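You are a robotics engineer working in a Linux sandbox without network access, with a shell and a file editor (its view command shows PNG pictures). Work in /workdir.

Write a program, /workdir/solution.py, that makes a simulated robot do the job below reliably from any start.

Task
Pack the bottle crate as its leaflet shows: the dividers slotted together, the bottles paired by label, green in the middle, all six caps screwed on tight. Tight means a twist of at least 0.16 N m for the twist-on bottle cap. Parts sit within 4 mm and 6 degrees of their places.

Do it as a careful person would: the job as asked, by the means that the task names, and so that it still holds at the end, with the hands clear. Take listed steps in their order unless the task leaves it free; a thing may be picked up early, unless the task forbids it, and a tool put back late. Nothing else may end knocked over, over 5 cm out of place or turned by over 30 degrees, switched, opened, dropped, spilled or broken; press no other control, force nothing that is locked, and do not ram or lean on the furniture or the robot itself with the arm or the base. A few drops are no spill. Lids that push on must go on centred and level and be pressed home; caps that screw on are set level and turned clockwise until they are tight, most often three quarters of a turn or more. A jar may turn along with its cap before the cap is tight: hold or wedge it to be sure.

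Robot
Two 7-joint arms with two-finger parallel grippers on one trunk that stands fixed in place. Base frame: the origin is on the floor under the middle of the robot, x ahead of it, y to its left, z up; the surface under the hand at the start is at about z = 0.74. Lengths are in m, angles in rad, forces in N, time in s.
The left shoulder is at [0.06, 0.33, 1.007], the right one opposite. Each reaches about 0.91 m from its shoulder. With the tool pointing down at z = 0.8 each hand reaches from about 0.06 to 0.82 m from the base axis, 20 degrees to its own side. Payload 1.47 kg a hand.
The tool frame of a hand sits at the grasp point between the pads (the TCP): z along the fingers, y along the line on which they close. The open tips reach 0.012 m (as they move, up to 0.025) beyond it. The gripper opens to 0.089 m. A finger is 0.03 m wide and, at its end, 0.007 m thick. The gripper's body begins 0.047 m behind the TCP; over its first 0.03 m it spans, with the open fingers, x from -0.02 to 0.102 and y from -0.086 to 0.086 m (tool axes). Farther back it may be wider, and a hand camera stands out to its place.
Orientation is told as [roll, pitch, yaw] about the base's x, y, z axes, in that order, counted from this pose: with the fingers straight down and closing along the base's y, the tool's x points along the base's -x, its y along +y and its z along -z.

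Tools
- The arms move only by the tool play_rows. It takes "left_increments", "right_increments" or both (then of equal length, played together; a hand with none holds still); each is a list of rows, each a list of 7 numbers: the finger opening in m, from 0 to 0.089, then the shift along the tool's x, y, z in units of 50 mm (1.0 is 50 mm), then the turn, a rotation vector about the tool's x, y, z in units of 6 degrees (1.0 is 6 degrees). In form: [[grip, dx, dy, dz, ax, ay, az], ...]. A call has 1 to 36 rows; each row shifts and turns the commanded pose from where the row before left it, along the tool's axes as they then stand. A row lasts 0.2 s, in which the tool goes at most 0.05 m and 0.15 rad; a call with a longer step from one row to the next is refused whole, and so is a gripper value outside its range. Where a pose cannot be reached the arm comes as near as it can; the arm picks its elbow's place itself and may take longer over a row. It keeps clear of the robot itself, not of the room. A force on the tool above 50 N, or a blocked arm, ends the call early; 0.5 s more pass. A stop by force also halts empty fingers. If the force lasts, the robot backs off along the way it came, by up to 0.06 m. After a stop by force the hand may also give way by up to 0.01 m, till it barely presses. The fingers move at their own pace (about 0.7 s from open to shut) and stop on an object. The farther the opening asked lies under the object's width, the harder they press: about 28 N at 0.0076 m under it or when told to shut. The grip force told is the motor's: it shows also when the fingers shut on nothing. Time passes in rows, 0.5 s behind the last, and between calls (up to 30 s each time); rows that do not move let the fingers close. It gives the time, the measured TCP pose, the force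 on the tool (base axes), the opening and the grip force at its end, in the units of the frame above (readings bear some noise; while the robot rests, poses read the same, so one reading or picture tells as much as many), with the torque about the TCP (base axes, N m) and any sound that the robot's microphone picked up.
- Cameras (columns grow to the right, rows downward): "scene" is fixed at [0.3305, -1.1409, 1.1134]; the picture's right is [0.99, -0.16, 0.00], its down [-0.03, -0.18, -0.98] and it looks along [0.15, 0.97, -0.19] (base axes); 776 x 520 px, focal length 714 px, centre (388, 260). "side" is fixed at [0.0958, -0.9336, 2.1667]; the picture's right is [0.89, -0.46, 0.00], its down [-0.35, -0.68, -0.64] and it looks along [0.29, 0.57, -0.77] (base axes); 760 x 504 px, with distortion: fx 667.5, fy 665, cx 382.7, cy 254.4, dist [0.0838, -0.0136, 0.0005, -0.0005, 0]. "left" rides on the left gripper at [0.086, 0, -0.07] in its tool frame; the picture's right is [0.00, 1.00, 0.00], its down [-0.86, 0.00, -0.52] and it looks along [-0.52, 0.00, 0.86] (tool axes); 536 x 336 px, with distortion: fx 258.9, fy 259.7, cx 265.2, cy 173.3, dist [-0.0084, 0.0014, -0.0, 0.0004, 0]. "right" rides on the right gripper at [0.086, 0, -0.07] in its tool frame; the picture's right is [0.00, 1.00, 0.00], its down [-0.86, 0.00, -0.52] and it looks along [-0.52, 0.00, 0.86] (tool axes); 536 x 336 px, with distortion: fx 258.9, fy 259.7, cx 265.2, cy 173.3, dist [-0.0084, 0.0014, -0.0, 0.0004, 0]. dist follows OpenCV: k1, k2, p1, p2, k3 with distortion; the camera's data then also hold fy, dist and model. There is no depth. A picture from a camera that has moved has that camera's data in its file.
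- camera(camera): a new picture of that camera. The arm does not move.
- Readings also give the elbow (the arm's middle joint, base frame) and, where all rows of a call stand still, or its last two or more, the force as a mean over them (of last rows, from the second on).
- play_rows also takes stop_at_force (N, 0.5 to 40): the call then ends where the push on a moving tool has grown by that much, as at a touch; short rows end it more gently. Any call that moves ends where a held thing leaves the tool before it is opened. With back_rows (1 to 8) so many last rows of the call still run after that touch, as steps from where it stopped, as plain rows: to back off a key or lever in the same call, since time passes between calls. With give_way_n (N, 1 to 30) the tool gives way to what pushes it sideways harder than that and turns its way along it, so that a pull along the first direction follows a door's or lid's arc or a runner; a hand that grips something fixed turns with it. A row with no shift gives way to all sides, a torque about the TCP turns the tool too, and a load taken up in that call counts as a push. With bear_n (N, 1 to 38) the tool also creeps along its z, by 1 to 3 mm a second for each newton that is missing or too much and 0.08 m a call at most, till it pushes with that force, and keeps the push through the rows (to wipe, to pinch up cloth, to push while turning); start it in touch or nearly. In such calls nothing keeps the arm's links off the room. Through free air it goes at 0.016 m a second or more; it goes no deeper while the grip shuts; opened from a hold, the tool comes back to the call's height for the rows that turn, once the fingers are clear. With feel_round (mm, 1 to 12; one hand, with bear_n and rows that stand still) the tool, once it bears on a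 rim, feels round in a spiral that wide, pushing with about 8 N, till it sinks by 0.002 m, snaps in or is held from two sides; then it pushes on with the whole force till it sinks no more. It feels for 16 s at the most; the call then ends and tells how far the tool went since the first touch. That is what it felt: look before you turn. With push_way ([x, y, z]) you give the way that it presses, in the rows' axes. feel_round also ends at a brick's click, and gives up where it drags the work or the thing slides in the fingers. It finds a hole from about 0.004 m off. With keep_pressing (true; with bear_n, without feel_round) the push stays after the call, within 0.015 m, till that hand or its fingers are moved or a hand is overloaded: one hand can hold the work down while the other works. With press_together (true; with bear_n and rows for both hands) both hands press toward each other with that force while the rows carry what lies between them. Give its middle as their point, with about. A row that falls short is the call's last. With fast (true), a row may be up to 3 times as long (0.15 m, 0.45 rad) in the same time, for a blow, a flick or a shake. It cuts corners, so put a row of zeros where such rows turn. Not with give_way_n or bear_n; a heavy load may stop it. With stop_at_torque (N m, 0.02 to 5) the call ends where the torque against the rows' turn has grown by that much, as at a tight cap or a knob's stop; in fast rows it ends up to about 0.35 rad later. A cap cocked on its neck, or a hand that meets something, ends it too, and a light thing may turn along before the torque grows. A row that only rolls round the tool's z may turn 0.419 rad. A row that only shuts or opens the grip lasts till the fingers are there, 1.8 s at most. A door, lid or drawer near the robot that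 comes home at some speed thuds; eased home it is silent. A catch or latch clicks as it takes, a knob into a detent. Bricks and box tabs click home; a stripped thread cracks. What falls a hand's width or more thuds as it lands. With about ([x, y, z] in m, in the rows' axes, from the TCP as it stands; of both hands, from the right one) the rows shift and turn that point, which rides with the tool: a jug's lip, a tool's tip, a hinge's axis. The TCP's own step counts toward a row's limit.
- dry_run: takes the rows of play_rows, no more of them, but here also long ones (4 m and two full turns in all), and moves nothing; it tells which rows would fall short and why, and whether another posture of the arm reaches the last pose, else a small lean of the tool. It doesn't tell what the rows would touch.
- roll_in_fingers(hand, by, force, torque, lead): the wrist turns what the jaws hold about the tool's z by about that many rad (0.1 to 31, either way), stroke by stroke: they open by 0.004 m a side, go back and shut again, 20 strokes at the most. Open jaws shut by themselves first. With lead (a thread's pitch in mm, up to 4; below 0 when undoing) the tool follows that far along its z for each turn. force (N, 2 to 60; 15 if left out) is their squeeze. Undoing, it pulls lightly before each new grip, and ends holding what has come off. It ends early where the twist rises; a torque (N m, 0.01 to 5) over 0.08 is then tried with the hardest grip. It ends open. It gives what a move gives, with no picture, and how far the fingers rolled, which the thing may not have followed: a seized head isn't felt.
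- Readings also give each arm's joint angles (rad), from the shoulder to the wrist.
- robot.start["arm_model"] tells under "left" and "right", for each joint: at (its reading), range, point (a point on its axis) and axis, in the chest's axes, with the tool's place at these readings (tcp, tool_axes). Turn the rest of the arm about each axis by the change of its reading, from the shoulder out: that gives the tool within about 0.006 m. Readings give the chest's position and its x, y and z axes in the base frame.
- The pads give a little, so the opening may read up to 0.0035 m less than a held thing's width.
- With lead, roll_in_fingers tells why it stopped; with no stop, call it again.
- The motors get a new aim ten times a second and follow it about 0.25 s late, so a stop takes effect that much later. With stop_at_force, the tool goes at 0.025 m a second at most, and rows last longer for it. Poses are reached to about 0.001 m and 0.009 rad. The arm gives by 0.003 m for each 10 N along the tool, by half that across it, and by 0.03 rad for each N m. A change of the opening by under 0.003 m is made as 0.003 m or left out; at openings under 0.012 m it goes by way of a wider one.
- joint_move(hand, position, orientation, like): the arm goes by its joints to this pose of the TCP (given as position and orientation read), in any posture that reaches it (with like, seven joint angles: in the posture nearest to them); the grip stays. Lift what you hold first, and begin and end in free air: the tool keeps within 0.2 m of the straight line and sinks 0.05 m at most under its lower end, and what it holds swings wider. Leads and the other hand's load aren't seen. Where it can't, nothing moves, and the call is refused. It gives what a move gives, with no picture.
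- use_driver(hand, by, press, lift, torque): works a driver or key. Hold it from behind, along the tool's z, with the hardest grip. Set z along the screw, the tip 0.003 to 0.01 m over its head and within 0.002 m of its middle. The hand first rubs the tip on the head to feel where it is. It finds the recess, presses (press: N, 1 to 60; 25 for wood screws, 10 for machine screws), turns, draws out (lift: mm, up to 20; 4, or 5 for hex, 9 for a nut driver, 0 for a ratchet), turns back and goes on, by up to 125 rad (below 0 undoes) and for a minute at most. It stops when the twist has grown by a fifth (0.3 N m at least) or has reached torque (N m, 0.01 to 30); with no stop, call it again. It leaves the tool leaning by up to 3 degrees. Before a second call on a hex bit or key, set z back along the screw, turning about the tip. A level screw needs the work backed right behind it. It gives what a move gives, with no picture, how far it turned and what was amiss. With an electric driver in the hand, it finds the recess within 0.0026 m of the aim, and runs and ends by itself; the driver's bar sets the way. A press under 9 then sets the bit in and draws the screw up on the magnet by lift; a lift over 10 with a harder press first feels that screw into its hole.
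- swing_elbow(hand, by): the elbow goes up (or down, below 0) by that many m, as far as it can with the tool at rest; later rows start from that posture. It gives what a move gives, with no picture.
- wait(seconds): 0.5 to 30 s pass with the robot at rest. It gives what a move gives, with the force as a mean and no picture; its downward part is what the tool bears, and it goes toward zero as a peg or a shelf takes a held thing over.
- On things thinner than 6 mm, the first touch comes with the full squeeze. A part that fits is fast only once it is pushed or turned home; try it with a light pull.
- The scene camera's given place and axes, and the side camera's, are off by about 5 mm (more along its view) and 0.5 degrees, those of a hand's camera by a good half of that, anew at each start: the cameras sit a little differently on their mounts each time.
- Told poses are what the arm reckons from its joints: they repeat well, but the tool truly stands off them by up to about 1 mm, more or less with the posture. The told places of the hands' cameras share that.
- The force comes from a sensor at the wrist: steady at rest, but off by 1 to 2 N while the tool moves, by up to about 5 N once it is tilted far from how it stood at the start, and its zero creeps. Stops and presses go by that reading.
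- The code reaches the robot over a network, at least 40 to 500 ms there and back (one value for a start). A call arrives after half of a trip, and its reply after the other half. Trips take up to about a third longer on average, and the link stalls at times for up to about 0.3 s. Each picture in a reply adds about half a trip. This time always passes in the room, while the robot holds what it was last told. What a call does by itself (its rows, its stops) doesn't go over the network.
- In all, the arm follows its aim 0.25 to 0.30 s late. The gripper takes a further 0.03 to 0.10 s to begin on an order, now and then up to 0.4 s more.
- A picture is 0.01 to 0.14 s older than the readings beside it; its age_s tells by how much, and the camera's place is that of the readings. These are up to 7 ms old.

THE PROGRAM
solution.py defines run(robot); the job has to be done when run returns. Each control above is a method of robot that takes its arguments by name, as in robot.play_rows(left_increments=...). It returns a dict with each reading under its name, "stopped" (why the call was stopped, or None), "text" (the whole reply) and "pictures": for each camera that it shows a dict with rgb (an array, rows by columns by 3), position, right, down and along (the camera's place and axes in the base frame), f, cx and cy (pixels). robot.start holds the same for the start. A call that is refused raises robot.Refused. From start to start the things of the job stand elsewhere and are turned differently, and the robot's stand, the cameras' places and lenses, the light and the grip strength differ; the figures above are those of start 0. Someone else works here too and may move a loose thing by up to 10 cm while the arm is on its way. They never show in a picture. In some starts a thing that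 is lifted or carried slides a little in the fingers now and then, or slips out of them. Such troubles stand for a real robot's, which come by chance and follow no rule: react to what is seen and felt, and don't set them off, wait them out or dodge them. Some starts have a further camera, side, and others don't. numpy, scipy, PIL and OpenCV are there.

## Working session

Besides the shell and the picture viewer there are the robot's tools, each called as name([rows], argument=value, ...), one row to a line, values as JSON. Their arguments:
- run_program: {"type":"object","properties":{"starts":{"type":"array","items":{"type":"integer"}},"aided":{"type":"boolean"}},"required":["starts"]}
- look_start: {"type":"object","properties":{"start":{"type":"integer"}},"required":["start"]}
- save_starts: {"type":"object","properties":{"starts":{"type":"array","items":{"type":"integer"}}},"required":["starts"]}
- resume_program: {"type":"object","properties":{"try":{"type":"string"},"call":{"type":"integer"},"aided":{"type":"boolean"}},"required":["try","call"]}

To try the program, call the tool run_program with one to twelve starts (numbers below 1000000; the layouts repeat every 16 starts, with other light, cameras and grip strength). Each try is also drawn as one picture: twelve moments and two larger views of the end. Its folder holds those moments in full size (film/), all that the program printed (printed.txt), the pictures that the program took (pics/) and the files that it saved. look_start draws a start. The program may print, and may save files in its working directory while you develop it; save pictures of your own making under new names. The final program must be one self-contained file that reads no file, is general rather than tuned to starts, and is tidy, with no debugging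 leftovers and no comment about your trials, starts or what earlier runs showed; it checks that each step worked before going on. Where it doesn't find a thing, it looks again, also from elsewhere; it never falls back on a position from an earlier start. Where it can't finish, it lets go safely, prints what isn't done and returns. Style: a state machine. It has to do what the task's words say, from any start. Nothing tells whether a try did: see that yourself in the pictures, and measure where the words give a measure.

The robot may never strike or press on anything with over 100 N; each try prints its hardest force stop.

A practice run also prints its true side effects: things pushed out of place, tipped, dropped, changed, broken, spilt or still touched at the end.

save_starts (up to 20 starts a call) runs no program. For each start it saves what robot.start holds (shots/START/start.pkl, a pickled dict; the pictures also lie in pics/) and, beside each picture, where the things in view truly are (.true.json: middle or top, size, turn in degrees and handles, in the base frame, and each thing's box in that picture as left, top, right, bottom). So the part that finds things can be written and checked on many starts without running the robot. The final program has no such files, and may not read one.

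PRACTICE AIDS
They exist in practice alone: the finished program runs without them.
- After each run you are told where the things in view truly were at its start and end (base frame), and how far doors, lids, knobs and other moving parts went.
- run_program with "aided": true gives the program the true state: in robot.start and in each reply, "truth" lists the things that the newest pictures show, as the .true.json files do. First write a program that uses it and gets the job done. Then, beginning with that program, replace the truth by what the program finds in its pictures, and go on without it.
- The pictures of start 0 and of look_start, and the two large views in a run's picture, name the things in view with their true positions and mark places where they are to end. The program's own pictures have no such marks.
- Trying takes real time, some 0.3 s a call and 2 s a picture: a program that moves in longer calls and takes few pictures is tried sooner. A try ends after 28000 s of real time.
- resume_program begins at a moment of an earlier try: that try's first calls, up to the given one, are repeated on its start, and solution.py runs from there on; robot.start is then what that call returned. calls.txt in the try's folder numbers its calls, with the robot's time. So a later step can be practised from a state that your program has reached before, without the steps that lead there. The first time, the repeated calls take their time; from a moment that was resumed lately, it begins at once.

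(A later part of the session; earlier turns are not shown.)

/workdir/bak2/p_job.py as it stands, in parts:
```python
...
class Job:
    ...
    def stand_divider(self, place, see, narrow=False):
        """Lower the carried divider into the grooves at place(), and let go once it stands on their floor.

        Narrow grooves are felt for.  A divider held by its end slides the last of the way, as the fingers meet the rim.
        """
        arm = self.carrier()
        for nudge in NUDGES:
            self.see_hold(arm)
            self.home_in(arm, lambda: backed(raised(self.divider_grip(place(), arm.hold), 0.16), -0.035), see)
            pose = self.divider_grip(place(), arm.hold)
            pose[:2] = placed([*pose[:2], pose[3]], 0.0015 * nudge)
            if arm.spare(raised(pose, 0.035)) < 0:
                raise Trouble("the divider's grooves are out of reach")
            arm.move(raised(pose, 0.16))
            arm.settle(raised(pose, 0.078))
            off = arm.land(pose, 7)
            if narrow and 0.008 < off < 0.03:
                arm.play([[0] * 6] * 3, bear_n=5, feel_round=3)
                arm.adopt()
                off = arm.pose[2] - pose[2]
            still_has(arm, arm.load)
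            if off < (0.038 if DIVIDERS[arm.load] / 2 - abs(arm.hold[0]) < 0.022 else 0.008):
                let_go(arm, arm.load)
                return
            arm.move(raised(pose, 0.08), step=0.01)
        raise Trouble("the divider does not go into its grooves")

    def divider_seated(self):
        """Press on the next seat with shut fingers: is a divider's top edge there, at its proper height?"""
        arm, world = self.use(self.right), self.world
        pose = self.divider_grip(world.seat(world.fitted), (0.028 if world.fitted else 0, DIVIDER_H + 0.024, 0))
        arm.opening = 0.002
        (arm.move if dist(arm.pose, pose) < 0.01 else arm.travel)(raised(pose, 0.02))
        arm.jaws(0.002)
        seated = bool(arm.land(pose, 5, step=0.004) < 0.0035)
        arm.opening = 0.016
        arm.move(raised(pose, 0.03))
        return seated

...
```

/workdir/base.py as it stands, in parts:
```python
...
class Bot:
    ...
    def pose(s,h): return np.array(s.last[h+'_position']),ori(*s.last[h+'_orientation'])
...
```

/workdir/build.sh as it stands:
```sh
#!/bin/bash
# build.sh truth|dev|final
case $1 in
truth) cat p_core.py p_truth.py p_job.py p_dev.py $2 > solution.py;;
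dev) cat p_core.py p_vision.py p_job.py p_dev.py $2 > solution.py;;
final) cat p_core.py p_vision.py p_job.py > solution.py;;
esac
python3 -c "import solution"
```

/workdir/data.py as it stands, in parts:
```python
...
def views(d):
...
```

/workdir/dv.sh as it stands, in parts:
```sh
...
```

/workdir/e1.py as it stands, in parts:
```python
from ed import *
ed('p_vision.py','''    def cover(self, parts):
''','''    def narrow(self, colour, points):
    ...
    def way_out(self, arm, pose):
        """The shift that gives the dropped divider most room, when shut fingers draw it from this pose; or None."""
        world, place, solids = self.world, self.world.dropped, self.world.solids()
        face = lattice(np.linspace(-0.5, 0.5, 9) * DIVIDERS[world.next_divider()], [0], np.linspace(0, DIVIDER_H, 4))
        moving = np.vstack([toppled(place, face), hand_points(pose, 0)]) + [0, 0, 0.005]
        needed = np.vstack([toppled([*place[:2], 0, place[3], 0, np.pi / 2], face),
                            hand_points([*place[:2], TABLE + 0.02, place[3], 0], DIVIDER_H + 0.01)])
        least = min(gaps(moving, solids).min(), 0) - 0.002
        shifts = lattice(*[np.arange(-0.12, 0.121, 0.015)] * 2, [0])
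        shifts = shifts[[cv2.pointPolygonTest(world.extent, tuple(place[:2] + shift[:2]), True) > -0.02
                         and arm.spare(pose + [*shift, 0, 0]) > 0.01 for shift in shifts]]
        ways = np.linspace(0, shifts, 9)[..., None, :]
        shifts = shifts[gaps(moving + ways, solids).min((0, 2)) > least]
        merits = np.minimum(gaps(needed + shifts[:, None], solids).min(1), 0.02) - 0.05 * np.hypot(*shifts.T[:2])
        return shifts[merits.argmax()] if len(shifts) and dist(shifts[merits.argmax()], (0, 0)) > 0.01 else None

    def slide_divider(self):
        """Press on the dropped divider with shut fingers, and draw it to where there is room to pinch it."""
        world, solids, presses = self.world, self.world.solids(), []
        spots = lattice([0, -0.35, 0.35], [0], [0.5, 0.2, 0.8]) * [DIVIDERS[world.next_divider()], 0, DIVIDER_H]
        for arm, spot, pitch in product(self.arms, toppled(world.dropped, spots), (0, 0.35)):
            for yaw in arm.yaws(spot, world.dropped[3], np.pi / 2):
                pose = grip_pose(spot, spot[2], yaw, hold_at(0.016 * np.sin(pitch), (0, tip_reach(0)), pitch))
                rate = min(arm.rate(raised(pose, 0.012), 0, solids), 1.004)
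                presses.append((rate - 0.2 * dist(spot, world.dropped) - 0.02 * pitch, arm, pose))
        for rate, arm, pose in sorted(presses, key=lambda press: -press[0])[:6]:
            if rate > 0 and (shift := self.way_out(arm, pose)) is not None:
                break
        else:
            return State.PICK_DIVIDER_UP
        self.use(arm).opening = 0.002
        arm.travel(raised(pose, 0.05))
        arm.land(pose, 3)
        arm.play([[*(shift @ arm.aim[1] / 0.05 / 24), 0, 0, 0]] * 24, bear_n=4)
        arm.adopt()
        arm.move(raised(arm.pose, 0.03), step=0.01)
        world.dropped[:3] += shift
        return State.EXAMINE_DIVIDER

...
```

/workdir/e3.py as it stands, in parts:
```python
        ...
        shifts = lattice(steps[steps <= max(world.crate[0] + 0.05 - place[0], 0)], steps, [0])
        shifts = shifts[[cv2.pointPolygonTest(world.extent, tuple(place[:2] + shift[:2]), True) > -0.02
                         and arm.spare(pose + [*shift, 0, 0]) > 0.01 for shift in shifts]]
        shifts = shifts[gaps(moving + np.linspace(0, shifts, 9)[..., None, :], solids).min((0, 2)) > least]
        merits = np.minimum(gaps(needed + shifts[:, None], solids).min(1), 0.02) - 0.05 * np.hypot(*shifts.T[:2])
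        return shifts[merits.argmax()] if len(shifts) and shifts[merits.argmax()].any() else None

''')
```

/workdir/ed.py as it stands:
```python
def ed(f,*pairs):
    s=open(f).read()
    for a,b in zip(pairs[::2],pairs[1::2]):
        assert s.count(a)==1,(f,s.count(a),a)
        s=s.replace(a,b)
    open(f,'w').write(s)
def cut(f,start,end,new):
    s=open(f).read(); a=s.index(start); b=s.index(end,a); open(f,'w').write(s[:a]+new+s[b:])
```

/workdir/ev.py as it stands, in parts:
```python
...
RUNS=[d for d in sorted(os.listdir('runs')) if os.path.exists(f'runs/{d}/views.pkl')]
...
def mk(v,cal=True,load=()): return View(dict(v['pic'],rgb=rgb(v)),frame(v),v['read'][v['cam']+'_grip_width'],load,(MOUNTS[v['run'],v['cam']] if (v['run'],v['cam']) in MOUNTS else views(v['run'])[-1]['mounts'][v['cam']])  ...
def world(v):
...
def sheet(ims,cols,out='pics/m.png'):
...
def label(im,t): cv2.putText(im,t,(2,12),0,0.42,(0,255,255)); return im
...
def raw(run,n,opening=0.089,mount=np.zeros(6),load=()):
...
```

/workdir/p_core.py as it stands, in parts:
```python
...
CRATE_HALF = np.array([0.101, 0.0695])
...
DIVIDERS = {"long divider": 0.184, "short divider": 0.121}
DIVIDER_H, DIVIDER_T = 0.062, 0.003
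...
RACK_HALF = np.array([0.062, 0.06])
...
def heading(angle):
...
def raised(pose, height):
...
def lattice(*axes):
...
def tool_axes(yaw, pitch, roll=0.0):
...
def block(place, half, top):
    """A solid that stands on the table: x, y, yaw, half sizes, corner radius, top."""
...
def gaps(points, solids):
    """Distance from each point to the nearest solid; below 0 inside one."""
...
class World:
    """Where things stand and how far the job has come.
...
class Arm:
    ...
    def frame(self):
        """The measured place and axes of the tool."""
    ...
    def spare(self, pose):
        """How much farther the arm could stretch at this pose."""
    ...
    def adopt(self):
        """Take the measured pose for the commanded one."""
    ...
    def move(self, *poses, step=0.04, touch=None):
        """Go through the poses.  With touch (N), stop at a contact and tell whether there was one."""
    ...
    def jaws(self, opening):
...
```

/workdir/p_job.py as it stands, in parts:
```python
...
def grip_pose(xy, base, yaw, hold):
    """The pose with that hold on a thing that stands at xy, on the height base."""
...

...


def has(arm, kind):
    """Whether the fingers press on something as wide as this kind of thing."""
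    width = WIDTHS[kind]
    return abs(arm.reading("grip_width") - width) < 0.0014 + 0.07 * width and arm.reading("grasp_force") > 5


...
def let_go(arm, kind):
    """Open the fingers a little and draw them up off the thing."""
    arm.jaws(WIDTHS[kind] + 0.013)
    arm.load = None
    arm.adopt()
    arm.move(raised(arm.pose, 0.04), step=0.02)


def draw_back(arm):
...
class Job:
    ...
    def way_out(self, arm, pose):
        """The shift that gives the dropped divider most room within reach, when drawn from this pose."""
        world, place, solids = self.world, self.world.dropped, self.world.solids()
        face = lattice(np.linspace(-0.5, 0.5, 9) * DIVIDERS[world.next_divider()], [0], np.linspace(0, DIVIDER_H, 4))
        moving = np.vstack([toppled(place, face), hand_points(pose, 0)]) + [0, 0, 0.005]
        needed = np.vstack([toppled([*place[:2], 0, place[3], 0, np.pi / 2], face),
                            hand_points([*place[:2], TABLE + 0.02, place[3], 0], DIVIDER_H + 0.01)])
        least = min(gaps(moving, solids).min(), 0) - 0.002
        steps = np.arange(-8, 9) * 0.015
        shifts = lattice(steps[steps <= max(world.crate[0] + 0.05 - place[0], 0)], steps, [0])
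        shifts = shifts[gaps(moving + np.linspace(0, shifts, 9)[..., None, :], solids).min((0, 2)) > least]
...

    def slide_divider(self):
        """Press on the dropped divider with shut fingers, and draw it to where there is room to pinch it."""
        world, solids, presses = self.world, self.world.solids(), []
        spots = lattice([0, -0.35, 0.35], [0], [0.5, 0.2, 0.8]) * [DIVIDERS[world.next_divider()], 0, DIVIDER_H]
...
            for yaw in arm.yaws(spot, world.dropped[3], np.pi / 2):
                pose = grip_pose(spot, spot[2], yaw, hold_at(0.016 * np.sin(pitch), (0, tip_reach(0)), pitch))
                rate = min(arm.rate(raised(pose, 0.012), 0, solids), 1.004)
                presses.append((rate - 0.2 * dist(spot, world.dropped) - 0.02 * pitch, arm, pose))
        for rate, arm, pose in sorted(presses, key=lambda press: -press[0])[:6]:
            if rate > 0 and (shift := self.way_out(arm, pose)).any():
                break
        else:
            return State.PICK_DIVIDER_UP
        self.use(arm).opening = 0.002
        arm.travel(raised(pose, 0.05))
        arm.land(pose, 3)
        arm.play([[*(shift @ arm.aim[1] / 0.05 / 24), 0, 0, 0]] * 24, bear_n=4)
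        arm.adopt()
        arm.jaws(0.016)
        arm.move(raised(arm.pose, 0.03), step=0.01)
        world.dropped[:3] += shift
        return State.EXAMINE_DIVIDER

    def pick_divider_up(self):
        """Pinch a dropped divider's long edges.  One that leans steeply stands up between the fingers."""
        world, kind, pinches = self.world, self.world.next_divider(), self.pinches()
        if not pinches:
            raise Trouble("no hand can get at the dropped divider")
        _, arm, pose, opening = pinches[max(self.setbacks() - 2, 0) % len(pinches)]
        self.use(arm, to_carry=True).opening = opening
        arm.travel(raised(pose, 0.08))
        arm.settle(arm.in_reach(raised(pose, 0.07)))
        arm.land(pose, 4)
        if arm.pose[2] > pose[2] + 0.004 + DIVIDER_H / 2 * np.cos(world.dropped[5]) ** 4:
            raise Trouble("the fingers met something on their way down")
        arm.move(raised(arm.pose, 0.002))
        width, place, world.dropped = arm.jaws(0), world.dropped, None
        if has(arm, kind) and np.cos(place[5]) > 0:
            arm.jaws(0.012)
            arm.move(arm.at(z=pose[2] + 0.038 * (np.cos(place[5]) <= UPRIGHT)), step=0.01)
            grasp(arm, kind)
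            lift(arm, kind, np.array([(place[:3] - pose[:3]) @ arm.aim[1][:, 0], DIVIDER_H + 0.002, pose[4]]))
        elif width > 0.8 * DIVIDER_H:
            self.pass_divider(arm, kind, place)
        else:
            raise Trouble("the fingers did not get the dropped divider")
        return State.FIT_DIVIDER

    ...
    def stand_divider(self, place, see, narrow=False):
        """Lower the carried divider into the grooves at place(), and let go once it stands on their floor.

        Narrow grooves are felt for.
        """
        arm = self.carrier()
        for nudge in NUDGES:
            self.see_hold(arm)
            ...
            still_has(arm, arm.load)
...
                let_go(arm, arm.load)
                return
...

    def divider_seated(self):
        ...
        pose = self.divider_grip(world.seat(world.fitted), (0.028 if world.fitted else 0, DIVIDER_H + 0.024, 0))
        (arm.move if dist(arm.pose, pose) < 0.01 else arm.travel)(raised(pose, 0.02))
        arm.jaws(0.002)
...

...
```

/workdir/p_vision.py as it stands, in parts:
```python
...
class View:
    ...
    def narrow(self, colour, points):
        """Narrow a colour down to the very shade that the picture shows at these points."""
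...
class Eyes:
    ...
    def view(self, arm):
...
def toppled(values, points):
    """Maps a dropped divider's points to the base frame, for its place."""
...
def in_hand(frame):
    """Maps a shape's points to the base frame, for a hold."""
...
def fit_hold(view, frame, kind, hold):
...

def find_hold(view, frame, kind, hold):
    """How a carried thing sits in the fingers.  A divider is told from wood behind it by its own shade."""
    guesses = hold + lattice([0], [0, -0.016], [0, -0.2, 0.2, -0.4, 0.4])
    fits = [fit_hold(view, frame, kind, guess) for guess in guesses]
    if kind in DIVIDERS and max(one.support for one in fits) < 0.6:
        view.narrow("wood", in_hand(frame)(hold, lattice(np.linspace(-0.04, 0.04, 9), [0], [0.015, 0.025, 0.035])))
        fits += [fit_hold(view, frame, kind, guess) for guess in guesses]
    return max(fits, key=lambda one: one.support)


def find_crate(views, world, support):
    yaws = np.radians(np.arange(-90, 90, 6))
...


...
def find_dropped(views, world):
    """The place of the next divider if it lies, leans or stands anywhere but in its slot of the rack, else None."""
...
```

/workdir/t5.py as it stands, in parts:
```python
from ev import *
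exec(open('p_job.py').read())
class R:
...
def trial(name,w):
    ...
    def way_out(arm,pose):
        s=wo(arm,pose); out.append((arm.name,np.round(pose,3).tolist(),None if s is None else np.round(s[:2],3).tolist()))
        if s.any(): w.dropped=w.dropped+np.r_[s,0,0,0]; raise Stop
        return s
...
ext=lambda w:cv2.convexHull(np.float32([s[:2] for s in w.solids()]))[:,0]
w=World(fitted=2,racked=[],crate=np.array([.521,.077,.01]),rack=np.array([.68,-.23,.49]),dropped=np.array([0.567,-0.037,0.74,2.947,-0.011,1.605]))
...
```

```bash
cd /workdir; export OMP_NUM_THREADS=1; cat > e5.py <<'E'
from ed import *
ed('p_job.py','''        arm.adopt()
        arm.move(raised(arm.pose, 0.03), step=0.01)
        world.dropped[:3] += shift''','''        arm.adopt()
        arm.jaws(0.016)
        arm.move(raised(arm.pose, 0.03), step=0.01)
        world.dropped[:3] += shift''',
'''        shifts = shifts[[cv2.pointPolygonTest(world.extent, tuple(place[:2] + shift[:2]), True) > -0.02
                         and arm.spare(pose + [*shift, 0, 0]) > 0.01 for shift in shifts]]
        shifts = shifts[gaps(moving + np.linspace(0, shifts, 9)[..., None, :], solids).min((0, 2)) > least]
        merits = np.minimum(gaps(needed + shifts[:, None], solids).min(1), 0.02) - 0.05 * np.hypot(*shifts.T[:2])
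        return shifts[merits.argmax()] if len(shifts) and shifts[merits.argmax()].any() else None
''','''        shifts = shifts[gaps(moving + np.linspace(0, shifts, 9)[..., None, :], solids).min((0, 2)) > least]
        merits = [min(room, arm.spare([*(place[:3] + shift), 0, 0]), 0.02) - 0.05 * np.linalg.norm(shift)
                  + min(cv2.pointPolygonTest(world.extent, tuple(place[:2] + shift[:2]), True) + 0.02, 0)
                  for shift, room in zip(shifts, gaps(needed + shifts[:, None], solids).min(1))]
        return shifts[np.argmax(merits)]
''','''most room, when shut fingers draw it from this pose; or None."""''','''most room within reach, when drawn from this pose."""''',
'''(shift := self.way_out(arm, pose)) is not None:''','''(shift := self.way_out(arm, pose)).any():''',
'''        for arm, spot, pitch in product(self.arms, toppled(world.dropped, spots), (0, 0.35)):
''','''        off_rack = [spot for spot in toppled(world.dropped, spots) if gaps(spot, [block(world.rack, RACK_HALF, 1)]) > 0]
        for arm, spot, pitch in product(self.arms, off_rack, (0, 0.35)):
''','''        arm.opening = 0.002
        (arm.move if dist''','''        (arm.move if dist''',
'''        Narrow grooves are felt for.  A divider held by its end slides the last of the way, as the fingers meet the rim.
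''','''        Narrow grooves are felt for.
''','''            if off < (0.038 if DIVIDERS[arm.load] / 2 - abs(arm.hold[0]) < 0.022 else 0.008):
''','''            if off < 0.008 or not narrow and off < free_slide(arm.load, arm.hold):
''','''def has(arm, kind):
''','''def free_slide(kind, hold):
    """How far a divider has to slide into the crate by itself, as the fingers meet the rim or the long divider."""
    if DIVIDERS[kind] / 2 - abs(hold[0]) < 0.022:
        return 0.038
    return 0.028 if kind == "short divider" and abs(hold[0]) < 0.02 else 0


def has(arm, kind):
''')
ed('t5.py','if s is not None: w.dropped','if s.any(): w.dropped')
E
python e5.py; python t5.py | cut -c1-150 | sed -n '1,3p;7p;12p'; ./build.sh dev prep_div.py
```

```text
4014 [0.57, -0.04, 0.74, 2.95, -0.01, 1.6] pinch 0.0008 -> 0.006 1 [('left', [0.567, -0.037, 0.765, 1.376, 0.0], [0.0, -0.06])] 0.8s
0/0 [0.64, -0.09, 0.76, 1.08, 0.08, 1.29] pinch 0.0015 -> 0.0043 1 [('right', [0.638, -0.088, 0.782, -2.064, 0.0], [-0.015, -0.03])] 1.0s
0/1 [0.67, -0.2, 0.78, 4.86, -0.0, 0.41] pinch -0.0025 -> -0.0025 0 [] 0.2s
12/1 [0.71, -0.29, 0.77, 5.11, 0.24, 1.61] pinch -0.0001 -> 0.006 1 [('right', [0.694, -0.247, 0.8, -2.74, 0.0], [-0.03, 0.09])] 0.8s
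6/1 [0.57, -0.19, 0.75, 1.13, 0.0, 1.42] pinch -0.0018 -> 0.006 1 [('right', [0.57, -0.194, 0.772, -3.582, 0.0], [-0.045, -0.12])] 1.1s
```

run_program(starts=[14,0,12,3,5,10], aided=true)

```text
start 14: the program ran to its end; ended at 623 s after 300 calls; force stops 0; side effects: none; picture: runs/034_start14/film.png
truly, at the start (base frame, m): bottle crate middle [0.515, 0.071, 0.777], turned -86.0 degrees; long divider middle [0.719, -0.21, 0.779], turned -62.0 degrees; short divider middle [0.644, -0.249, 0.779], turned -62.0 degrees; short divider middle [0.682, -0.229, 0.779], turned -62.0 degrees; ripe mango bottle middle [0.666, 0.167, 0.814], turned 179.0 degrees; ripe mango bottle middle [0.455, 0.42, 0.814], turned -12.0 degrees; green mango bottle middle [0.425, 0.285, 0.814], turned 111.0 degrees; green mango bottle middle [0.546, 0.385, 0.814], turned -114.0 degrees; mango milk bottle middle [0.631, 0.271, 0.814], turned 161.0 degrees; mango milk bottle middle [0.365, 0.135, 0.814], turned -97.0 degrees; twist-on bottle cap middle [0.369, -0.083, 0.748], turned 46.0 degrees; twist-on bottle cap middle [0.392, -0.159, 0.748], turned 176.0 degrees; twist-on bottle cap middle [0.359, -0.291, 0.748], turned 59.0 degrees; twist-on bottle cap middle [0.36, -0.012, 0.748], turned -118.0 degrees; twist-on bottle cap middle [0.52, -0.198, 0.748], turned -105.0 degrees; twist-on bottle cap middle [0.502, -0.322, 0.748], turned 100.0 degrees
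truly, at the end (base frame, m): bottle crate middle [0.518, 0.081, 0.777], turned 0.0 degrees; long divider middle [0.518, 0.081, 0.779], turned 0.0 degrees; short divider middle [0.487, 0.081, 0.779], turned -90.0 degrees; short divider middle [0.549, 0.081, 0.779], turned -90.0 degrees; ripe mango bottle middle [0.666, 0.167, 0.814], turned 179.0 degrees; ripe mango bottle middle [0.455, 0.42, 0.814], turned -12.0 degrees; green mango bottle middle [0.425, 0.285, 0.814], turned 111.0 degrees; green mango bottle middle [0.546, 0.385, 0.814], turned -114.0 degrees; mango milk bottle middle [0.631, 0.271, 0.814], turned 161.0 degrees; mango milk bottle middle [0.365, 0.135, 0.814], turned -97.0 degrees; twist-on bottle cap middle [0.369, -0.083, 0.748], turned 46.0 degrees; twist-on bottle cap middle [0.392, -0.159, 0.748], turned 176.0 degrees; twist-on bottle cap middle [0.359, -0.291, 0.748], turned 59.0 degrees; twist-on bottle cap middle [0.36, -0.012, 0.748], turned -118.0 degrees; twist-on bottle cap middle [0.52, -0.198, 0.748], turned -105.0 degrees; twist-on bottle cap middle [0.502, -0.322, 0.748], turned 100.0 degrees
/swing R [0.5501, -0.4201, 1.0798] [0, 0, -135] F [0.2, 0.0, 0.1] T [0.0, 0.03, 0.01] w 0.0156 0.0 q [-0.1, 0.1, -0.1, 1.6, 0.0, 1.4, -1.0] 
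Not done: 0 dividers to fit, 6 bottles to place, 6 caps to screw tight, and the last check.
                                                                                                                                                                                                                                                                                                                                                                                                                                                                                                                                                                                                                                                                                                                                                                                                                                                                                                                                                                                                                                                                                                                                                                                                                                                                                                                                                                                                                                                                                                                                                                                                                                                                                                                                                                                                                                                                                                                                                                                                                                                                                                                                                                                                                                                                                        troubles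 {0: 1, 1: 1, 2: 1} calls 300 pics 58 clock 622.7 real 430

start 0: the program ran to its end; ended at 920 s after 388 calls; force stops 0; side effects: none; picture: runs/034_start0/film.png
truly, at the start (base frame, m): bottle crate middle [0.623, 0.091, 0.777], turned 93.0 degrees; long divider middle [0.755, -0.171, 0.779], turned -81.0 degrees; short divider middle [0.672, -0.184, 0.779], turned -81.0 degrees; short divider middle [0.713, -0.178, 0.779], turned -81.0 degrees; ripe mango bottle middle [0.75, 0.09, 0.814], turned -105.0 degrees; ripe mango bottle middle [0.591, 0.428, 0.814], turned 36.0 degrees; green mango bottle middle [0.497, 0.335, 0.814], turned -92.0 degrees; green mango bottle middle [0.854, 0.414, 0.814], turned 40.0 degrees; mango milk bottle middle [0.752, 0.371, 0.814], turned -166.0 degrees; mango milk bottle middle [0.625, 0.276, 0.814], turned -166.0 degrees; twist-on bottle cap middle [0.496, 0.071, 0.748], turned 113.0 degrees; twist-on bottle cap middle [0.459, -0.063, 0.748], turned 179.0 degrees; twist-on bottle cap middle [0.448, -0.202, 0.748], turned -39.0 degrees; twist-on bottle cap middle [0.559, -0.098, 0.748], turned -159.0 degrees; twist-on bottle cap middle [0.598, -0.165, 0.748], turned -94.0 degrees; twist-on bottle cap middle [0.566, -0.244, 0.748], turned -127.0 degrees
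truly, at the end (base frame, m): bottle crate middle [0.543, 0.048, 0.777], turned 162.0 degrees; long divider middle [0.543, 0.048, 0.779], turned -18.0 degrees; short divider middle [0.513, 0.058, 0.779], turned -109.0 degrees; short divider middle [0.572, 0.038, 0.779], turned -108.0 degrees; ripe mango bottle middle [0.75, 0.09, 0.814], turned -105.0 degrees; ripe mango bottle middle [0.591, 0.428, 0.814], turned 36.0 degrees; green mango bottle middle [0.497, 0.335, 0.814], turned -92.0 degrees; green mango bottle middle [0.854, 0.414, 0.814], turned 40.0 degrees; mango milk bottle middle [0.752, 0.371, 0.814], turned -166.0 degrees; mango milk bottle middle [0.625, 0.276, 0.814], turned -166.0 degrees; twist-on bottle cap middle [0.487, -0.133, 0.748], turned 53.0 degrees; twist-on bottle cap middle [0.459, -0.063, 0.748], turned 179.0 degrees; twist-on bottle cap middle [0.448, -0.202, 0.748], turned -39.0 degrees; twist-on bottle cap middle [0.558, -0.098, 0.748], turned -158.0 degrees; twist-on bottle cap middle [0.593, -0.187, 0.748], turned -91.0 degrees; twist-on bottle cap middle [0.566, -0.244, 0.748], turned -127.0 degrees
swing R [0.5494, -0.4202, 1.0795] [0, 0, -135] F [0.6, 0.5, -0.4] T [-0.06, 0.1, 0.0] w 0.0159 0.0 q [-0.0, 0.1, -0.1, 1.6, 0.0, 1.4, -1.0] 
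Not done: 0 dividers to fit, 6 bottles to place, 6 caps to screw tight, and the last check.
                                                                                                                                                                                                                                                                                                                                                                                                                                                                                                                                                                                                                                                                                                                                                                                                                                                                                                                                                                                                                                                                                                                                                                                                                                                                                                                                                                                                                                                                                                                                                                                                                                                                                                                                                                                                                                                                                                                                                                                                                                                                                                                                                                                                                                                                                        troubles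 {0: 2, 1: 2, 2: 2} calls 388 pics 80 clock 919.5 real 597

start 12: the program ran to its end; ended at 668 s after 311 calls; force stops 0; side effects: none; picture: runs/034_start12/film.png
truly, at the start (base frame, m): bottle crate middle [0.612, -0.054, 0.777], turned 165.0 degrees; long divider middle [0.757, -0.302, 0.779], turned -78.0 degrees; short divider middle [0.675, -0.32, 0.779], turned -78.0 degrees; short divider middle [0.716, -0.311, 0.779], turned -78.0 degrees; ripe mango bottle middle [0.784, 0.137, 0.814], turned 120.0 degrees; ripe mango bottle middle [0.557, 0.345, 0.814], turned -6.0 degrees; green mango bottle middle [0.517, 0.195, 0.814], turned 3.0 degrees; green mango bottle middle [0.649, 0.288, 0.814], turned -10.0 degrees; mango milk bottle middle [0.789, 0.236, 0.814], turned -127.0 degrees; mango milk bottle middle [0.633, 0.12, 0.814], turned -47.0 degrees; twist-on bottle cap middle [0.525, -0.185, 0.748], turned -90.0 degrees; twist-on bottle cap middle [0.501, -0.252, 0.748], turned -9.0 degrees; twist-on bottle cap middle [0.504, -0.35, 0.748], turned 61.0 degrees; twist-on bottle cap middle [0.601, -0.184, 0.748], turned -87.0 degrees; twist-on bottle cap middle [0.608, -0.248, 0.748], turned -91.0 degrees; twist-on bottle cap middle [0.57, -0.34, 0.748], turned -11.0 degrees
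truly, at the end (base frame, m): bottle crate middle [0.57, 0.0, 0.777], turned -180.0 degrees; long divider middle [0.57, 0.0, 0.779], turned -180.0 degrees; short divider middle [0.673, -0.32, 0.779], turned -78.0 degrees; short divider middle [0.572, -0.135, 0.75], turned -131.0 degrees; ripe mango bottle middle [0.784, 0.137, 0.814], turned 120.0 degrees; ripe mango bottle middle [0.557, 0.345, 0.814], turned -6.0 degrees; green mango bottle middle [0.517, 0.195, 0.814], turned 3.0 degrees; green mango bottle middle [0.649, 0.288, 0.814], turned -10.0 degrees; mango milk bottle middle [0.789, 0.236, 0.814], turned -127.0 degrees; mango milk bottle middle [0.633, 0.12, 0.814], turned -47.0 degrees; twist-on bottle cap middle [0.53, -0.194, 0.748], turned -86.0 degrees; twist-on bottle cap middle [0.501, -0.252, 0.748], turned -9.0 degrees; twist-on bottle cap middle [0.504, -0.35, 0.748], turned 61.0 degrees; twist-on bottle cap middle [0.603, -0.191, 0.748], turned -93.0 degrees; twist-on bottle cap middle [0.608, -0.248, 0.748], turned -91.0 degrees; twist-on bottle cap middle [0.57, -0.34, 0.748], turned -11.0 degrees
ark/swing R [0.5505, -0.4194, 1.0798] [0, 0, -135] F [-0.6, 0.2, 0.2] T [-0.03, -0.09, 0.0] w 0.0887 0.1 q [-0.3, 0.1, 0.1, 1.6, -0.0, 1.4, -1.0] 
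Not done: 2 dividers to fit, 6 bottles to place, 6 caps to screw tight, and the last check.
                                                                                                                                                                                                                                                                                                                                                                                                                                                                                                                                                                                                                                                                                                                                                                                                                                                                                                                                                                                                                                                                                                                                                                                                                                                                                                                                                                                                                                                                                                                                                                                                                                                                                                                                                                                                                                                                                                                                                                                                                                                                                                                                                                                                                                                                                        troubles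 {0: 2, 1: 7} calls 311 pics 73 clock 668.1 real 443

start 3: the program ran to its end; ended at 753 s after 313 calls; force stops 0; side effects: none; picture: runs/034_start3/film.png
truly, at the start (base frame, m): bottle crate middle [0.644, 0.041, 0.777], turned -90.0 degrees; long divider middle [0.76, -0.207, 0.779], turned -89.0 degrees; short divider middle [0.676, -0.208, 0.779], turned -89.0 degrees; short divider middle [0.718, -0.207, 0.779], turned -89.0 degrees; ripe mango bottle middle [0.744, 0.216, 0.814], turned 110.0 degrees; ripe mango bottle middle [0.473, 0.275, 0.814], turned 150.0 degrees; green mango bottle middle [0.566, 0.324, 0.814], turned -46.0 degrees; green mango bottle middle [0.751, 0.406, 0.814], turned -44.0 degrees; mango milk bottle middle [0.635, 0.211, 0.814], turned 38.0 degrees; mango milk bottle middle [0.451, 0.095, 0.814], turned -179.0 degrees; twist-on bottle cap middle [0.479, -0.151, 0.748], turned -145.0 degrees; twist-on bottle cap middle [0.454, -0.233, 0.748], turned 71.0 degrees; twist-on bottle cap middle [0.453, -0.303, 0.748], turned -53.0 degrees; twist-on bottle cap middle [0.601, -0.121, 0.748], turned -142.0 degrees; twist-on bottle cap middle [0.6, -0.189, 0.748], turned -86.0 degrees; twist-on bottle cap middle [0.592, -0.266, 0.748], turned 106.0 degrees
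truly, at the end (base frame, m): bottle crate middle [0.56, 0.015, 0.777], turned 0.0 degrees; long divider middle [0.56, 0.015, 0.779], turned -180.0 degrees; short divider middle [0.528, 0.015, 0.779], turned -90.0 degrees; short divider middle [0.591, 0.015, 0.779], turned 90.0 degrees; ripe mango bottle middle [0.744, 0.216, 0.814], turned 110.0 degrees; ripe mango bottle middle [0.473, 0.275, 0.814], turned 150.0 degrees; green mango bottle middle [0.566, 0.324, 0.814], turned -46.0 degrees; green mango bottle middle [0.751, 0.406, 0.814], turned -44.0 degrees; mango milk bottle middle [0.635, 0.211, 0.814], turned 38.0 degrees; mango milk bottle middle [0.471, 0.177, 0.814], turned 174.0 degrees; twist-on bottle cap middle [0.479, -0.151, 0.748], turned -145.0 degrees; twist-on bottle cap middle [0.454, -0.233, 0.748], turned 71.0 degrees; twist-on bottle cap middle [0.453, -0.303, 0.748], turned -53.0 degrees; twist-on bottle cap middle [0.6, -0.125, 0.748], turned -142.0 degrees; twist-on bottle cap middle [0.6, -0.189, 0.748], turned -86.0 degrees; twist-on bottle cap middle [0.592, -0.266, 0.748], turned 106.0 degrees
swing R [0.5503, -0.4197, 1.08] [0, 0, -135] F [0.0, 0.2, -1.0] T [-0.02, 0.0, -0.01] w 0.0161 0.1 q [-0.2, 0.1, -0.0, 1.6, 0.0, 1.4, -1.0] 
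Not done: 0 dividers to fit, 6 bottles to place, 6 caps to screw tight, and the last check.
                                                                                                                                                                                                                                                                                                                                                                                                                                                                                                                                                                                                                                                                                                                                                                                                                                                                                                                                                                                                                                                                                                                                                                                                                                                                                                                                                                                                                                                                                                                                                                                                                                                                                                                                                                                                                                                                                                                                                                                                                                                                                                                                                                                                                                                                                        troubles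 {0: 1, 1: 1, 2: 1} calls 313 pics 58 clock 752.9 real 476

start 5: the program ran to its end; ended at 978 s after 419 calls; force stops 0; side effects: none; picture: runs/034_start5/film.png
truly, at the start (base frame, m): bottle crate middle [0.569, 0.004, 0.777], turned -96.0 degrees; long divider middle [0.697, -0.24, 0.779], turned -77.0 degrees; short divider middle [0.616, -0.26, 0.779], turned -77.0 degrees; short divider middle [0.657, -0.25, 0.779], turned -77.0 degrees; ripe mango bottle middle [0.674, 0.169, 0.814], turned 69.0 degrees; ripe mango bottle middle [0.502, 0.347, 0.814], turned -26.0 degrees; green mango bottle middle [0.42, 0.247, 0.814], turned 4.0 degrees; green mango bottle middle [0.854, 0.313, 0.814], turned -1.0 degrees; mango milk bottle middle [0.62, 0.285, 0.814], turned 166.0 degrees; mango milk bottle middle [0.43, 0.07, 0.814], turned 43.0 degrees; twist-on bottle cap middle [0.412, -0.144, 0.748], turned 52.0 degrees; twist-on bottle cap middle [0.414, -0.256, 0.748], turned -92.0 degrees; twist-on bottle cap middle [0.427, -0.344, 0.748], turned -77.0 degrees; twist-on bottle cap middle [0.527, -0.167, 0.748], turned -62.0 degrees; twist-on bottle cap middle [0.47, -0.246, 0.748], turned 93.0 degrees; twist-on bottle cap middle [0.527, -0.371, 0.748], turned -109.0 degrees
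truly, at the end (base frame, m): bottle crate middle [0.568, -0.016, 0.777], turned -163.0 degrees; long divider middle [0.568, -0.016, 0.779], turned 17.0 degrees; short divider middle [0.613, -0.252, 0.779], turned -73.0 degrees; short divider middle [0.576, 0.191, 0.741], turned -27.0 degrees; ripe mango bottle middle [0.674, 0.169, 0.814], turned 69.0 degrees; ripe mango bottle middle [0.502, 0.347, 0.814], turned -26.0 degrees; green mango bottle middle [0.42, 0.247, 0.814], turned 4.0 degrees; green mango bottle middle [0.854, 0.313, 0.814], turned -1.0 degrees; mango milk bottle middle [0.62, 0.285, 0.814], turned 166.0 degrees; mango milk bottle middle [0.43, 0.07, 0.814], turned 43.0 degrees; twist-on bottle cap middle [0.412, -0.144, 0.748], turned 52.0 degrees; twist-on bottle cap middle [0.414, -0.256, 0.748], turned -92.0 degrees; twist-on bottle cap middle [0.427, -0.344, 0.748], turned -77.0 degrees; twist-on bottle cap middle [0.527, -0.167, 0.748], turned -62.0 degrees; twist-on bottle cap middle [0.47, -0.246, 0.748], turned 93.0 degrees; twist-on bottle cap middle [0.527, -0.371, 0.748], turned -109.0 degrees
s/park/swing L [0.5496, 0.4203, 1.0801] [0, 0, 135] F [0.1, -0.3, 0.3] T [0.05, 0.01, 0.03] w 0.0159 0.2 q [-0.2, 0.1, 0.0, 1.6, 0.0, 1.4, -1.0] 
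Not done: 2 dividers to fit, 6 bottles to place, 6 caps to screw tight, and the last check.
                                                                                                                                                                                                                                                                                                                                                                                                                                                                                                                                                                                                                                                                                                                                                                                                                                                                                                                                                                                                                                                                                                                                                                                                                                                                                                                                                                                                                                                                                                                                                                                                                                                                                                                                                                                                                                                                                                                                                                                                                                                                                                                                                                                                                                                                                        troubles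 {0: 4, 1: 7} calls 419 pics 105 clock 977.7 real 722

start 10: the program ran to its end; ended at 579 s after 301 calls; force stops 0; side effects: none; picture: runs/034_start10/film.png
truly, at the start (base frame, m): bottle crate middle [0.636, 0.145, 0.777], turned -87.0 degrees; long divider middle [0.717, -0.119, 0.779], turned -78.0 degrees; short divider middle [0.635, -0.136, 0.779], turned -78.0 degrees; short divider middle [0.676, -0.128, 0.779], turned -78.0 degrees; ripe mango bottle middle [0.749, 0.302, 0.814], turned -109.0 degrees; ripe mango bottle middle [0.512, 0.494, 0.814], turned 84.0 degrees; green mango bottle middle [0.659, 0.417, 0.814], turned -25.0 degrees; green mango bottle middle [0.825, 0.541, 0.814], turned -171.0 degrees; mango milk bottle middle [0.798, 0.401, 0.814], turned -178.0 degrees; mango milk bottle middle [0.588, 0.304, 0.814], turned 38.0 degrees; twist-on bottle cap middle [0.511, 0.036, 0.748], turned -128.0 degrees; twist-on bottle cap middle [0.46, -0.094, 0.748], turned -116.0 degrees; twist-on bottle cap middle [0.454, -0.182, 0.748], turned 137.0 degrees; twist-on bottle cap middle [0.553, -0.028, 0.748], turned -93.0 degrees; twist-on bottle cap middle [0.552, -0.1, 0.748], turned -126.0 degrees; twist-on bottle cap middle [0.532, -0.188, 0.748], turned 164.0 degrees
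truly, at the end (base frame, m): bottle crate middle [0.539, 0.044, 0.777], turned 0.0 degrees; long divider middle [0.647, -0.085, 0.795], turned -89.0 degrees; short divider middle [0.633, -0.136, 0.779], turned -79.0 degrees; short divider middle [0.676, -0.128, 0.779], turned -79.0 degrees; ripe mango bottle middle [0.749, 0.302, 0.814], turned -109.0 degrees; ripe mango bottle middle [0.512, 0.494, 0.814], turned 84.0 degrees; green mango bottle middle [0.659, 0.417, 0.814], turned -25.0 degrees; green mango bottle middle [0.825, 0.541, 0.814], turned -171.0 degrees; mango milk bottle middle [0.798, 0.401, 0.814], turned -178.0 degrees; mango milk bottle middle [0.588, 0.304, 0.814], turned 38.0 degrees; twist-on bottle cap middle [0.503, -0.138, 0.748], turned -150.0 degrees; twist-on bottle cap middle [0.46, -0.094, 0.748], turned -116.0 degrees; twist-on bottle cap middle [0.454, -0.182, 0.748], turned 137.0 degrees; twist-on bottle cap middle [0.584, -0.167, 0.748], turned -176.0 degrees; twist-on bottle cap middle [0.552, -0.1, 0.748], turned -126.0 degrees; twist-on bottle cap middle [0.532, -0.188, 0.748], turned 164.0 degrees
hands/park/swing R [0.5506, -0.4193, 1.0804] [0, 0, -135] F [0.3, 0.2, 0.1] T [-0.07, 0.04, 0.01] w 0.0884 0.0 q [-0.3, 0.1, 0.1, 1.6, -0.0, 1.4, -1.0] 
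Not done: 3 dividers to fit, 6 bottles to place, 6 caps to screw tight, and the last check.
                                                                                                                                                                                                                                                                                                                                                                                                                                                                                                                                                                                                                                                                                                                                                                                                                                                                                                                                                                                                                                                                                                                                                                                                                                                                                                                                                                                                                                                                                                                                                                                                                                                                                                                                                                                                                                                                                                                                                                                                                                                                                                                                                                                                                                                                                        troubles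 {0: 7} calls 301 pics 73 clock 578.5 real 332
```

```bash
cd /workdir; bash dv.sh 034 | sed -E 's/\| in fingers[^|]*//g' | cut -c1-620
```

```text
== 0: DROP kind 1|131 SLIDE L [0.635, -0.090, 0.783|150 up R 0.060|159 pass L 0.007|160 pass R 0.088|T: rack is not seen|DROP kind 0|250 up R 0.002|251 up R 0.012|DROP kind 1|333 SLIDE R [0.603, -0.144, 0.779|351 up R 0.062|360 pass L 0.003|361 pass R 0.088|
== 10: DROP kind 1|T: fingers closed to 0.000 m, which is no long divider|
== 12: SET_CRATE: fingers met|DROP kind 1|130 up R 0.061|138 pass L 0.003|139 pass R 0.088|DROP kind 1|210 up L 0.0|P: fingers did not get dropped divider|248 up L 0.0|P: fingers did not get dropped divider|286 up R 0.0|P: fingers did not get dropped divider|
== 14: DROP kind 1|106 up R 0.059|113 pass L 0.01|114 pass R 0.088|DROP kind 0|184 up R 0.061|191 pass L 0.002|192 pass R 0.088|DROP kind 1|275 up L 0.002|276 up L 0.012|
== 3: DROP kind 0|128 up R 0.003|129 up R 0.012|DROP kind 1|196 up R 0.062|204 pass L 0.004|205 pass R 0.088|DROP kind 1|277 up R 0.061|284 pass L 0.005|285 pass R 0.088|
== 5: DROP kind 1|P: fingers met|173 SLIDE R [0.714, -0.097, 0.776|189 up R 0.058|197 pass L 0.010|198 pass R 0.088|DROP kind 1|270 up L 0.002|271 up L 0.011|F: short divider in fingers is not seen|F: short divider in fingers is not seen|F: short divider in fingers is not seen|F: short divider in fingers is not seen|F: short divider in fingers is not seen|F: short divider in fingers is not seen|
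```

```bash
cd /workdir; export OMP_NUM_THREADS=1; python - <<'E'
from ev import *
a=[v for v in views('034_start5') if v['n']>271 and 'see_hold' in v['chain']][0]
b=[v for v in views('034_start12') if 'examine_divider' in v['chain'] and v['n']>190]
sheet([label(rgb(v)[...,::-1].copy(),str(v['n'])) for v in (a,b[1])],2)
print(a['loads'])
for i in (0,3,6):
    print(np.round(find_dropped([mk(x) for x in b[i:i+3]],world(b[i])),3).tolist(),[(t['centre'],t['yaw'],t['tilt']) for t in b[i]['truth'] if t['name']=='short divider' and t['tilt']>5])
E
S='s/ q \[[^]]*\]//; s/ T \[[^]]*\]//; s/stopped in row ([0-9]+) \((right|left) hand\):/r\1/; s/  +/ /g'; grep -E "^(208|210|246|284) " runs/034_start12/printed.txt | sed -E "$S" | cut -c1-140
```

```text
{'left': ('short divider', array([-0.02,  0.06,  0.31])), 'right': (None, array([0.03, 0.06, 0.  ]))}
[0.578, -0.136, 0.751, 4.094, -0.153, 1.545] [([0.578, -0.136, 0.75], -125.0, 90)]
[0.579, -0.139, 0.75, 4.102, -0.152, 1.547] [([0.579, -0.138, 0.75], -125.0, 90)]
[0.579, -0.138, 0.75, 4.115, -0.155, 1.535] [([0.579, -0.138, 0.75], -124.0, 90)]
208 437 pick_divider_up/land/move L [0.5494, -0.177, 0.7758] [0, -9, -125] F [-0.5, 0.4, 1.7] w 0.072 0.4 r18 TOUCH
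210 439 pick_divider_up/jaws L [0.5492, -0.1767, 0.7825] [0, -8, -126] F [-1.8, 2.0, 7.0] w 0.0 21.9 
246 527 pick_divider_up/land/move L [0.5515, -0.1789, 0.7761] [0, -9, -125] F [-0.6, 0.9, 1.8] w 0.072 0.2 r18 TOUCH
284 617 pick_divider_up/land/move R [0.5517, -0.1797, 0.7758] [0, -9, -124] F [-0.9, -0.1, 0.8] w 0.0716 1.1 r16 TOUCH
```

View /workdir/pics/m.png

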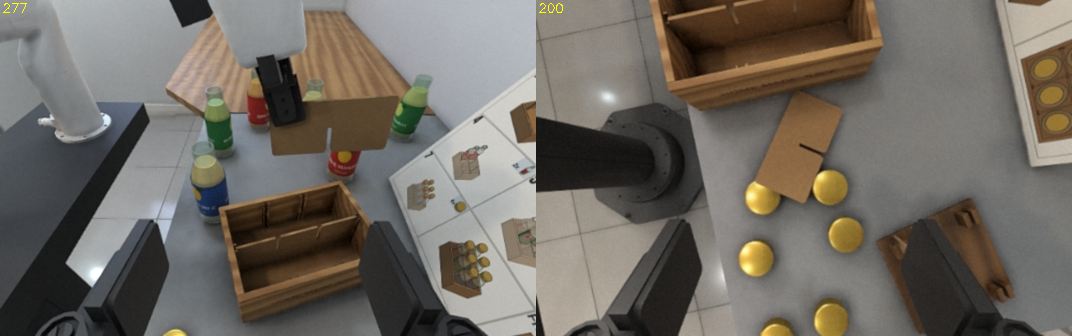

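```bash
cd /workdir; export OMP_NUM_THREADS=1; cat > e6.py <<'E'
from ed import *
cut('p_vision.py','def find_hold(','def find_crate(','''def find_hold(view, frame, kind, hold):
    """How a carried thing sits in the fingers.  An unclear divider is sought by its own shade, all along its length."""
    fits = [fit_hold(view, frame, kind, hold + off) for off in lattice([0], [0, -0.016], [0, -0.2, 0.2, -0.4, 0.4])]
    if kind in DIVIDERS and max(one.support for one in fits) < 0.6:
        view.narrow("wood", in_hand(frame)(hold, lattice(hold[0] + np.linspace(-0.012, 0.012, 7), [0], [0.02, 0.03])))
        guesses = lattice(np.linspace(-0.5, 0.5, 13) * DIVIDERS[kind], hold[1:2], hold[2] + np.array([0, -0.2, 0.2]))
        fits += [fit_hold(view, frame, kind, guess) for guess in guesses]
    return max(fits, key=lambda one: one.support)


''')
ed('p_job.py','np.array([(place[:3] - pose[:3]) @ arm.aim[1][:, 0], DIVIDER_H','np.array([(pose[:2] - place[:2]) @ heading(pose[3]), DIVIDER_H',
 'max(world.crate[0] + 0.05 - place[0], 0)','max(world.crate[0] + CRATE_HALF[0] - place[0], 0)')
E
python e6.py; cat > t8.py <<'E'
exec(open('t5.py').read().split('w=World(fitted=2')[0])
V=views('034_start12'); v=[v for v in V if v['n']==200][0]; w=world(v); w.extent=ext(world(next(v for v in V if v['world']['loose']))); w.dropped=np.array([0.578,-0.136,0.751,4.094,-0.153,1.545]); trial('12',w)
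def show(f): return '%6.1f %5.1f %5.2f s%.2f'%(f.values[0]*1e3,f.values[1]*1e3,f.values[2],f.support)
for n in (423,447):
    hold=np.array([0.038,DIVIDER_H+.002,0]); p=grip_pose(np.array([.52,0]),.936,np.pi,hold); print(n,show(find_hold(raw('031_start4014',n),(p[:3],tool_axes(*p[3:])),'short divider',hold)))
k=0
for run in RUNS:
    if run[:3] not in ('034','033','032','023','021'): continue
    for v in [v for v in views(run) if 'see_hold' in v['chain'] and v['carried'] in DIVIDERS][:4]:
        h='left' if v['cam']=='right' else 'right'; hold=v['loads'][h][1]; view=mk(v); k+=1
        f=fit_hold(view,frame(v,h),v['carried'],hold)
        if f.support<.62: print(run,v['n'],h,show(f),'->',show(find_hold(view,frame(v,h),v['carried'],hold)))
print(k)
E
python t8.py
```

```text
12 [0.58, -0.14, 0.75, 4.09, -0.15, 1.54] pinch 0.0037 -> 0.0057 4 [('right', [0.578, -0.136, 0.776, -2.189, 0.0], [0.09, 0.0])] 4.3s
423   34.2  64.8  0.01 s0.75
447   35.1  69.0  0.14 s0.63
021_start686 98 right   28.2  61.5 -0.00 s0.62 ->   28.2  61.6 -0.00 s0.65
023_start5 71 right    0.7  62.0  0.00 s0.59 ->    0.6  61.9  0.00 s0.60
023_start5 97 right   27.5  61.4  0.00 s0.58 ->   27.6  61.2  0.01 s0.61
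032_start4014 96 right   27.2  63.8  0.00 s0.61 ->   27.2  63.9  0.00 s0.62
033_start4014 112 left    1.4  76.8  0.01 s0.50 ->    1.3  76.9  0.02 s0.64
033_start5 205 left    0.1  61.9 -0.01 s0.60 ->    0.0  62.0 -0.01 s0.61
033_start9 216 left   39.0  64.5 -0.00 s0.57 ->   39.1  64.4 -0.00 s0.75
033_start9 436 right  -56.2  61.2 -0.02 s0.49 ->  -56.2  61.2 -0.02 s0.49
034_start14 123 left   39.0  64.2 -0.01 s0.54 ->   39.1  63.9  0.00 s0.80
034_start14 201 left  -38.1  63.8 -0.01 s0.54 ->  -38.7  62.4 -0.04 s0.68
034_start14 213 left  -38.6  56.6  0.10 s0.20 ->  -31.8  60.1  0.31 s0.75
034_start14 282 left   -1.1  62.6  0.00 s0.43 ->   -1.1  63.2 -0.00 s0.75
034_start3 214 left   38.4  63.1 -0.00 s0.61 ->   38.5  63.0  0.00 s0.63
034_start5 207 left  -37.6  59.7 -0.01 s0.57 ->  -38.1  60.3 -0.01 s0.77
034_start5 277 left  -15.7  66.0  0.23 s0.29 ->   46.6  66.2  0.23 s0.69
034_start5 300 left  -15.4  66.2  0.24 s0.28 ->   46.3  66.6  0.23 s0.69
034_start5 323 left  -15.3  65.7  0.24 s0.27 ->   46.4  66.1  0.23 s0.69
125
```

```bash
cd /workdir; ./build.sh final; wc -l solution.py; awk 'length>120{print FILENAME": "FNR": "length}' solution.py; python -m pyflakes solution.py 2>&1 | head -5; mkdir -p bak3; cp p_core.py p_vision.py p_job.py solution.py bak3/
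```

```text
1970 solution.py
python3.13: No module named pyflakes
```

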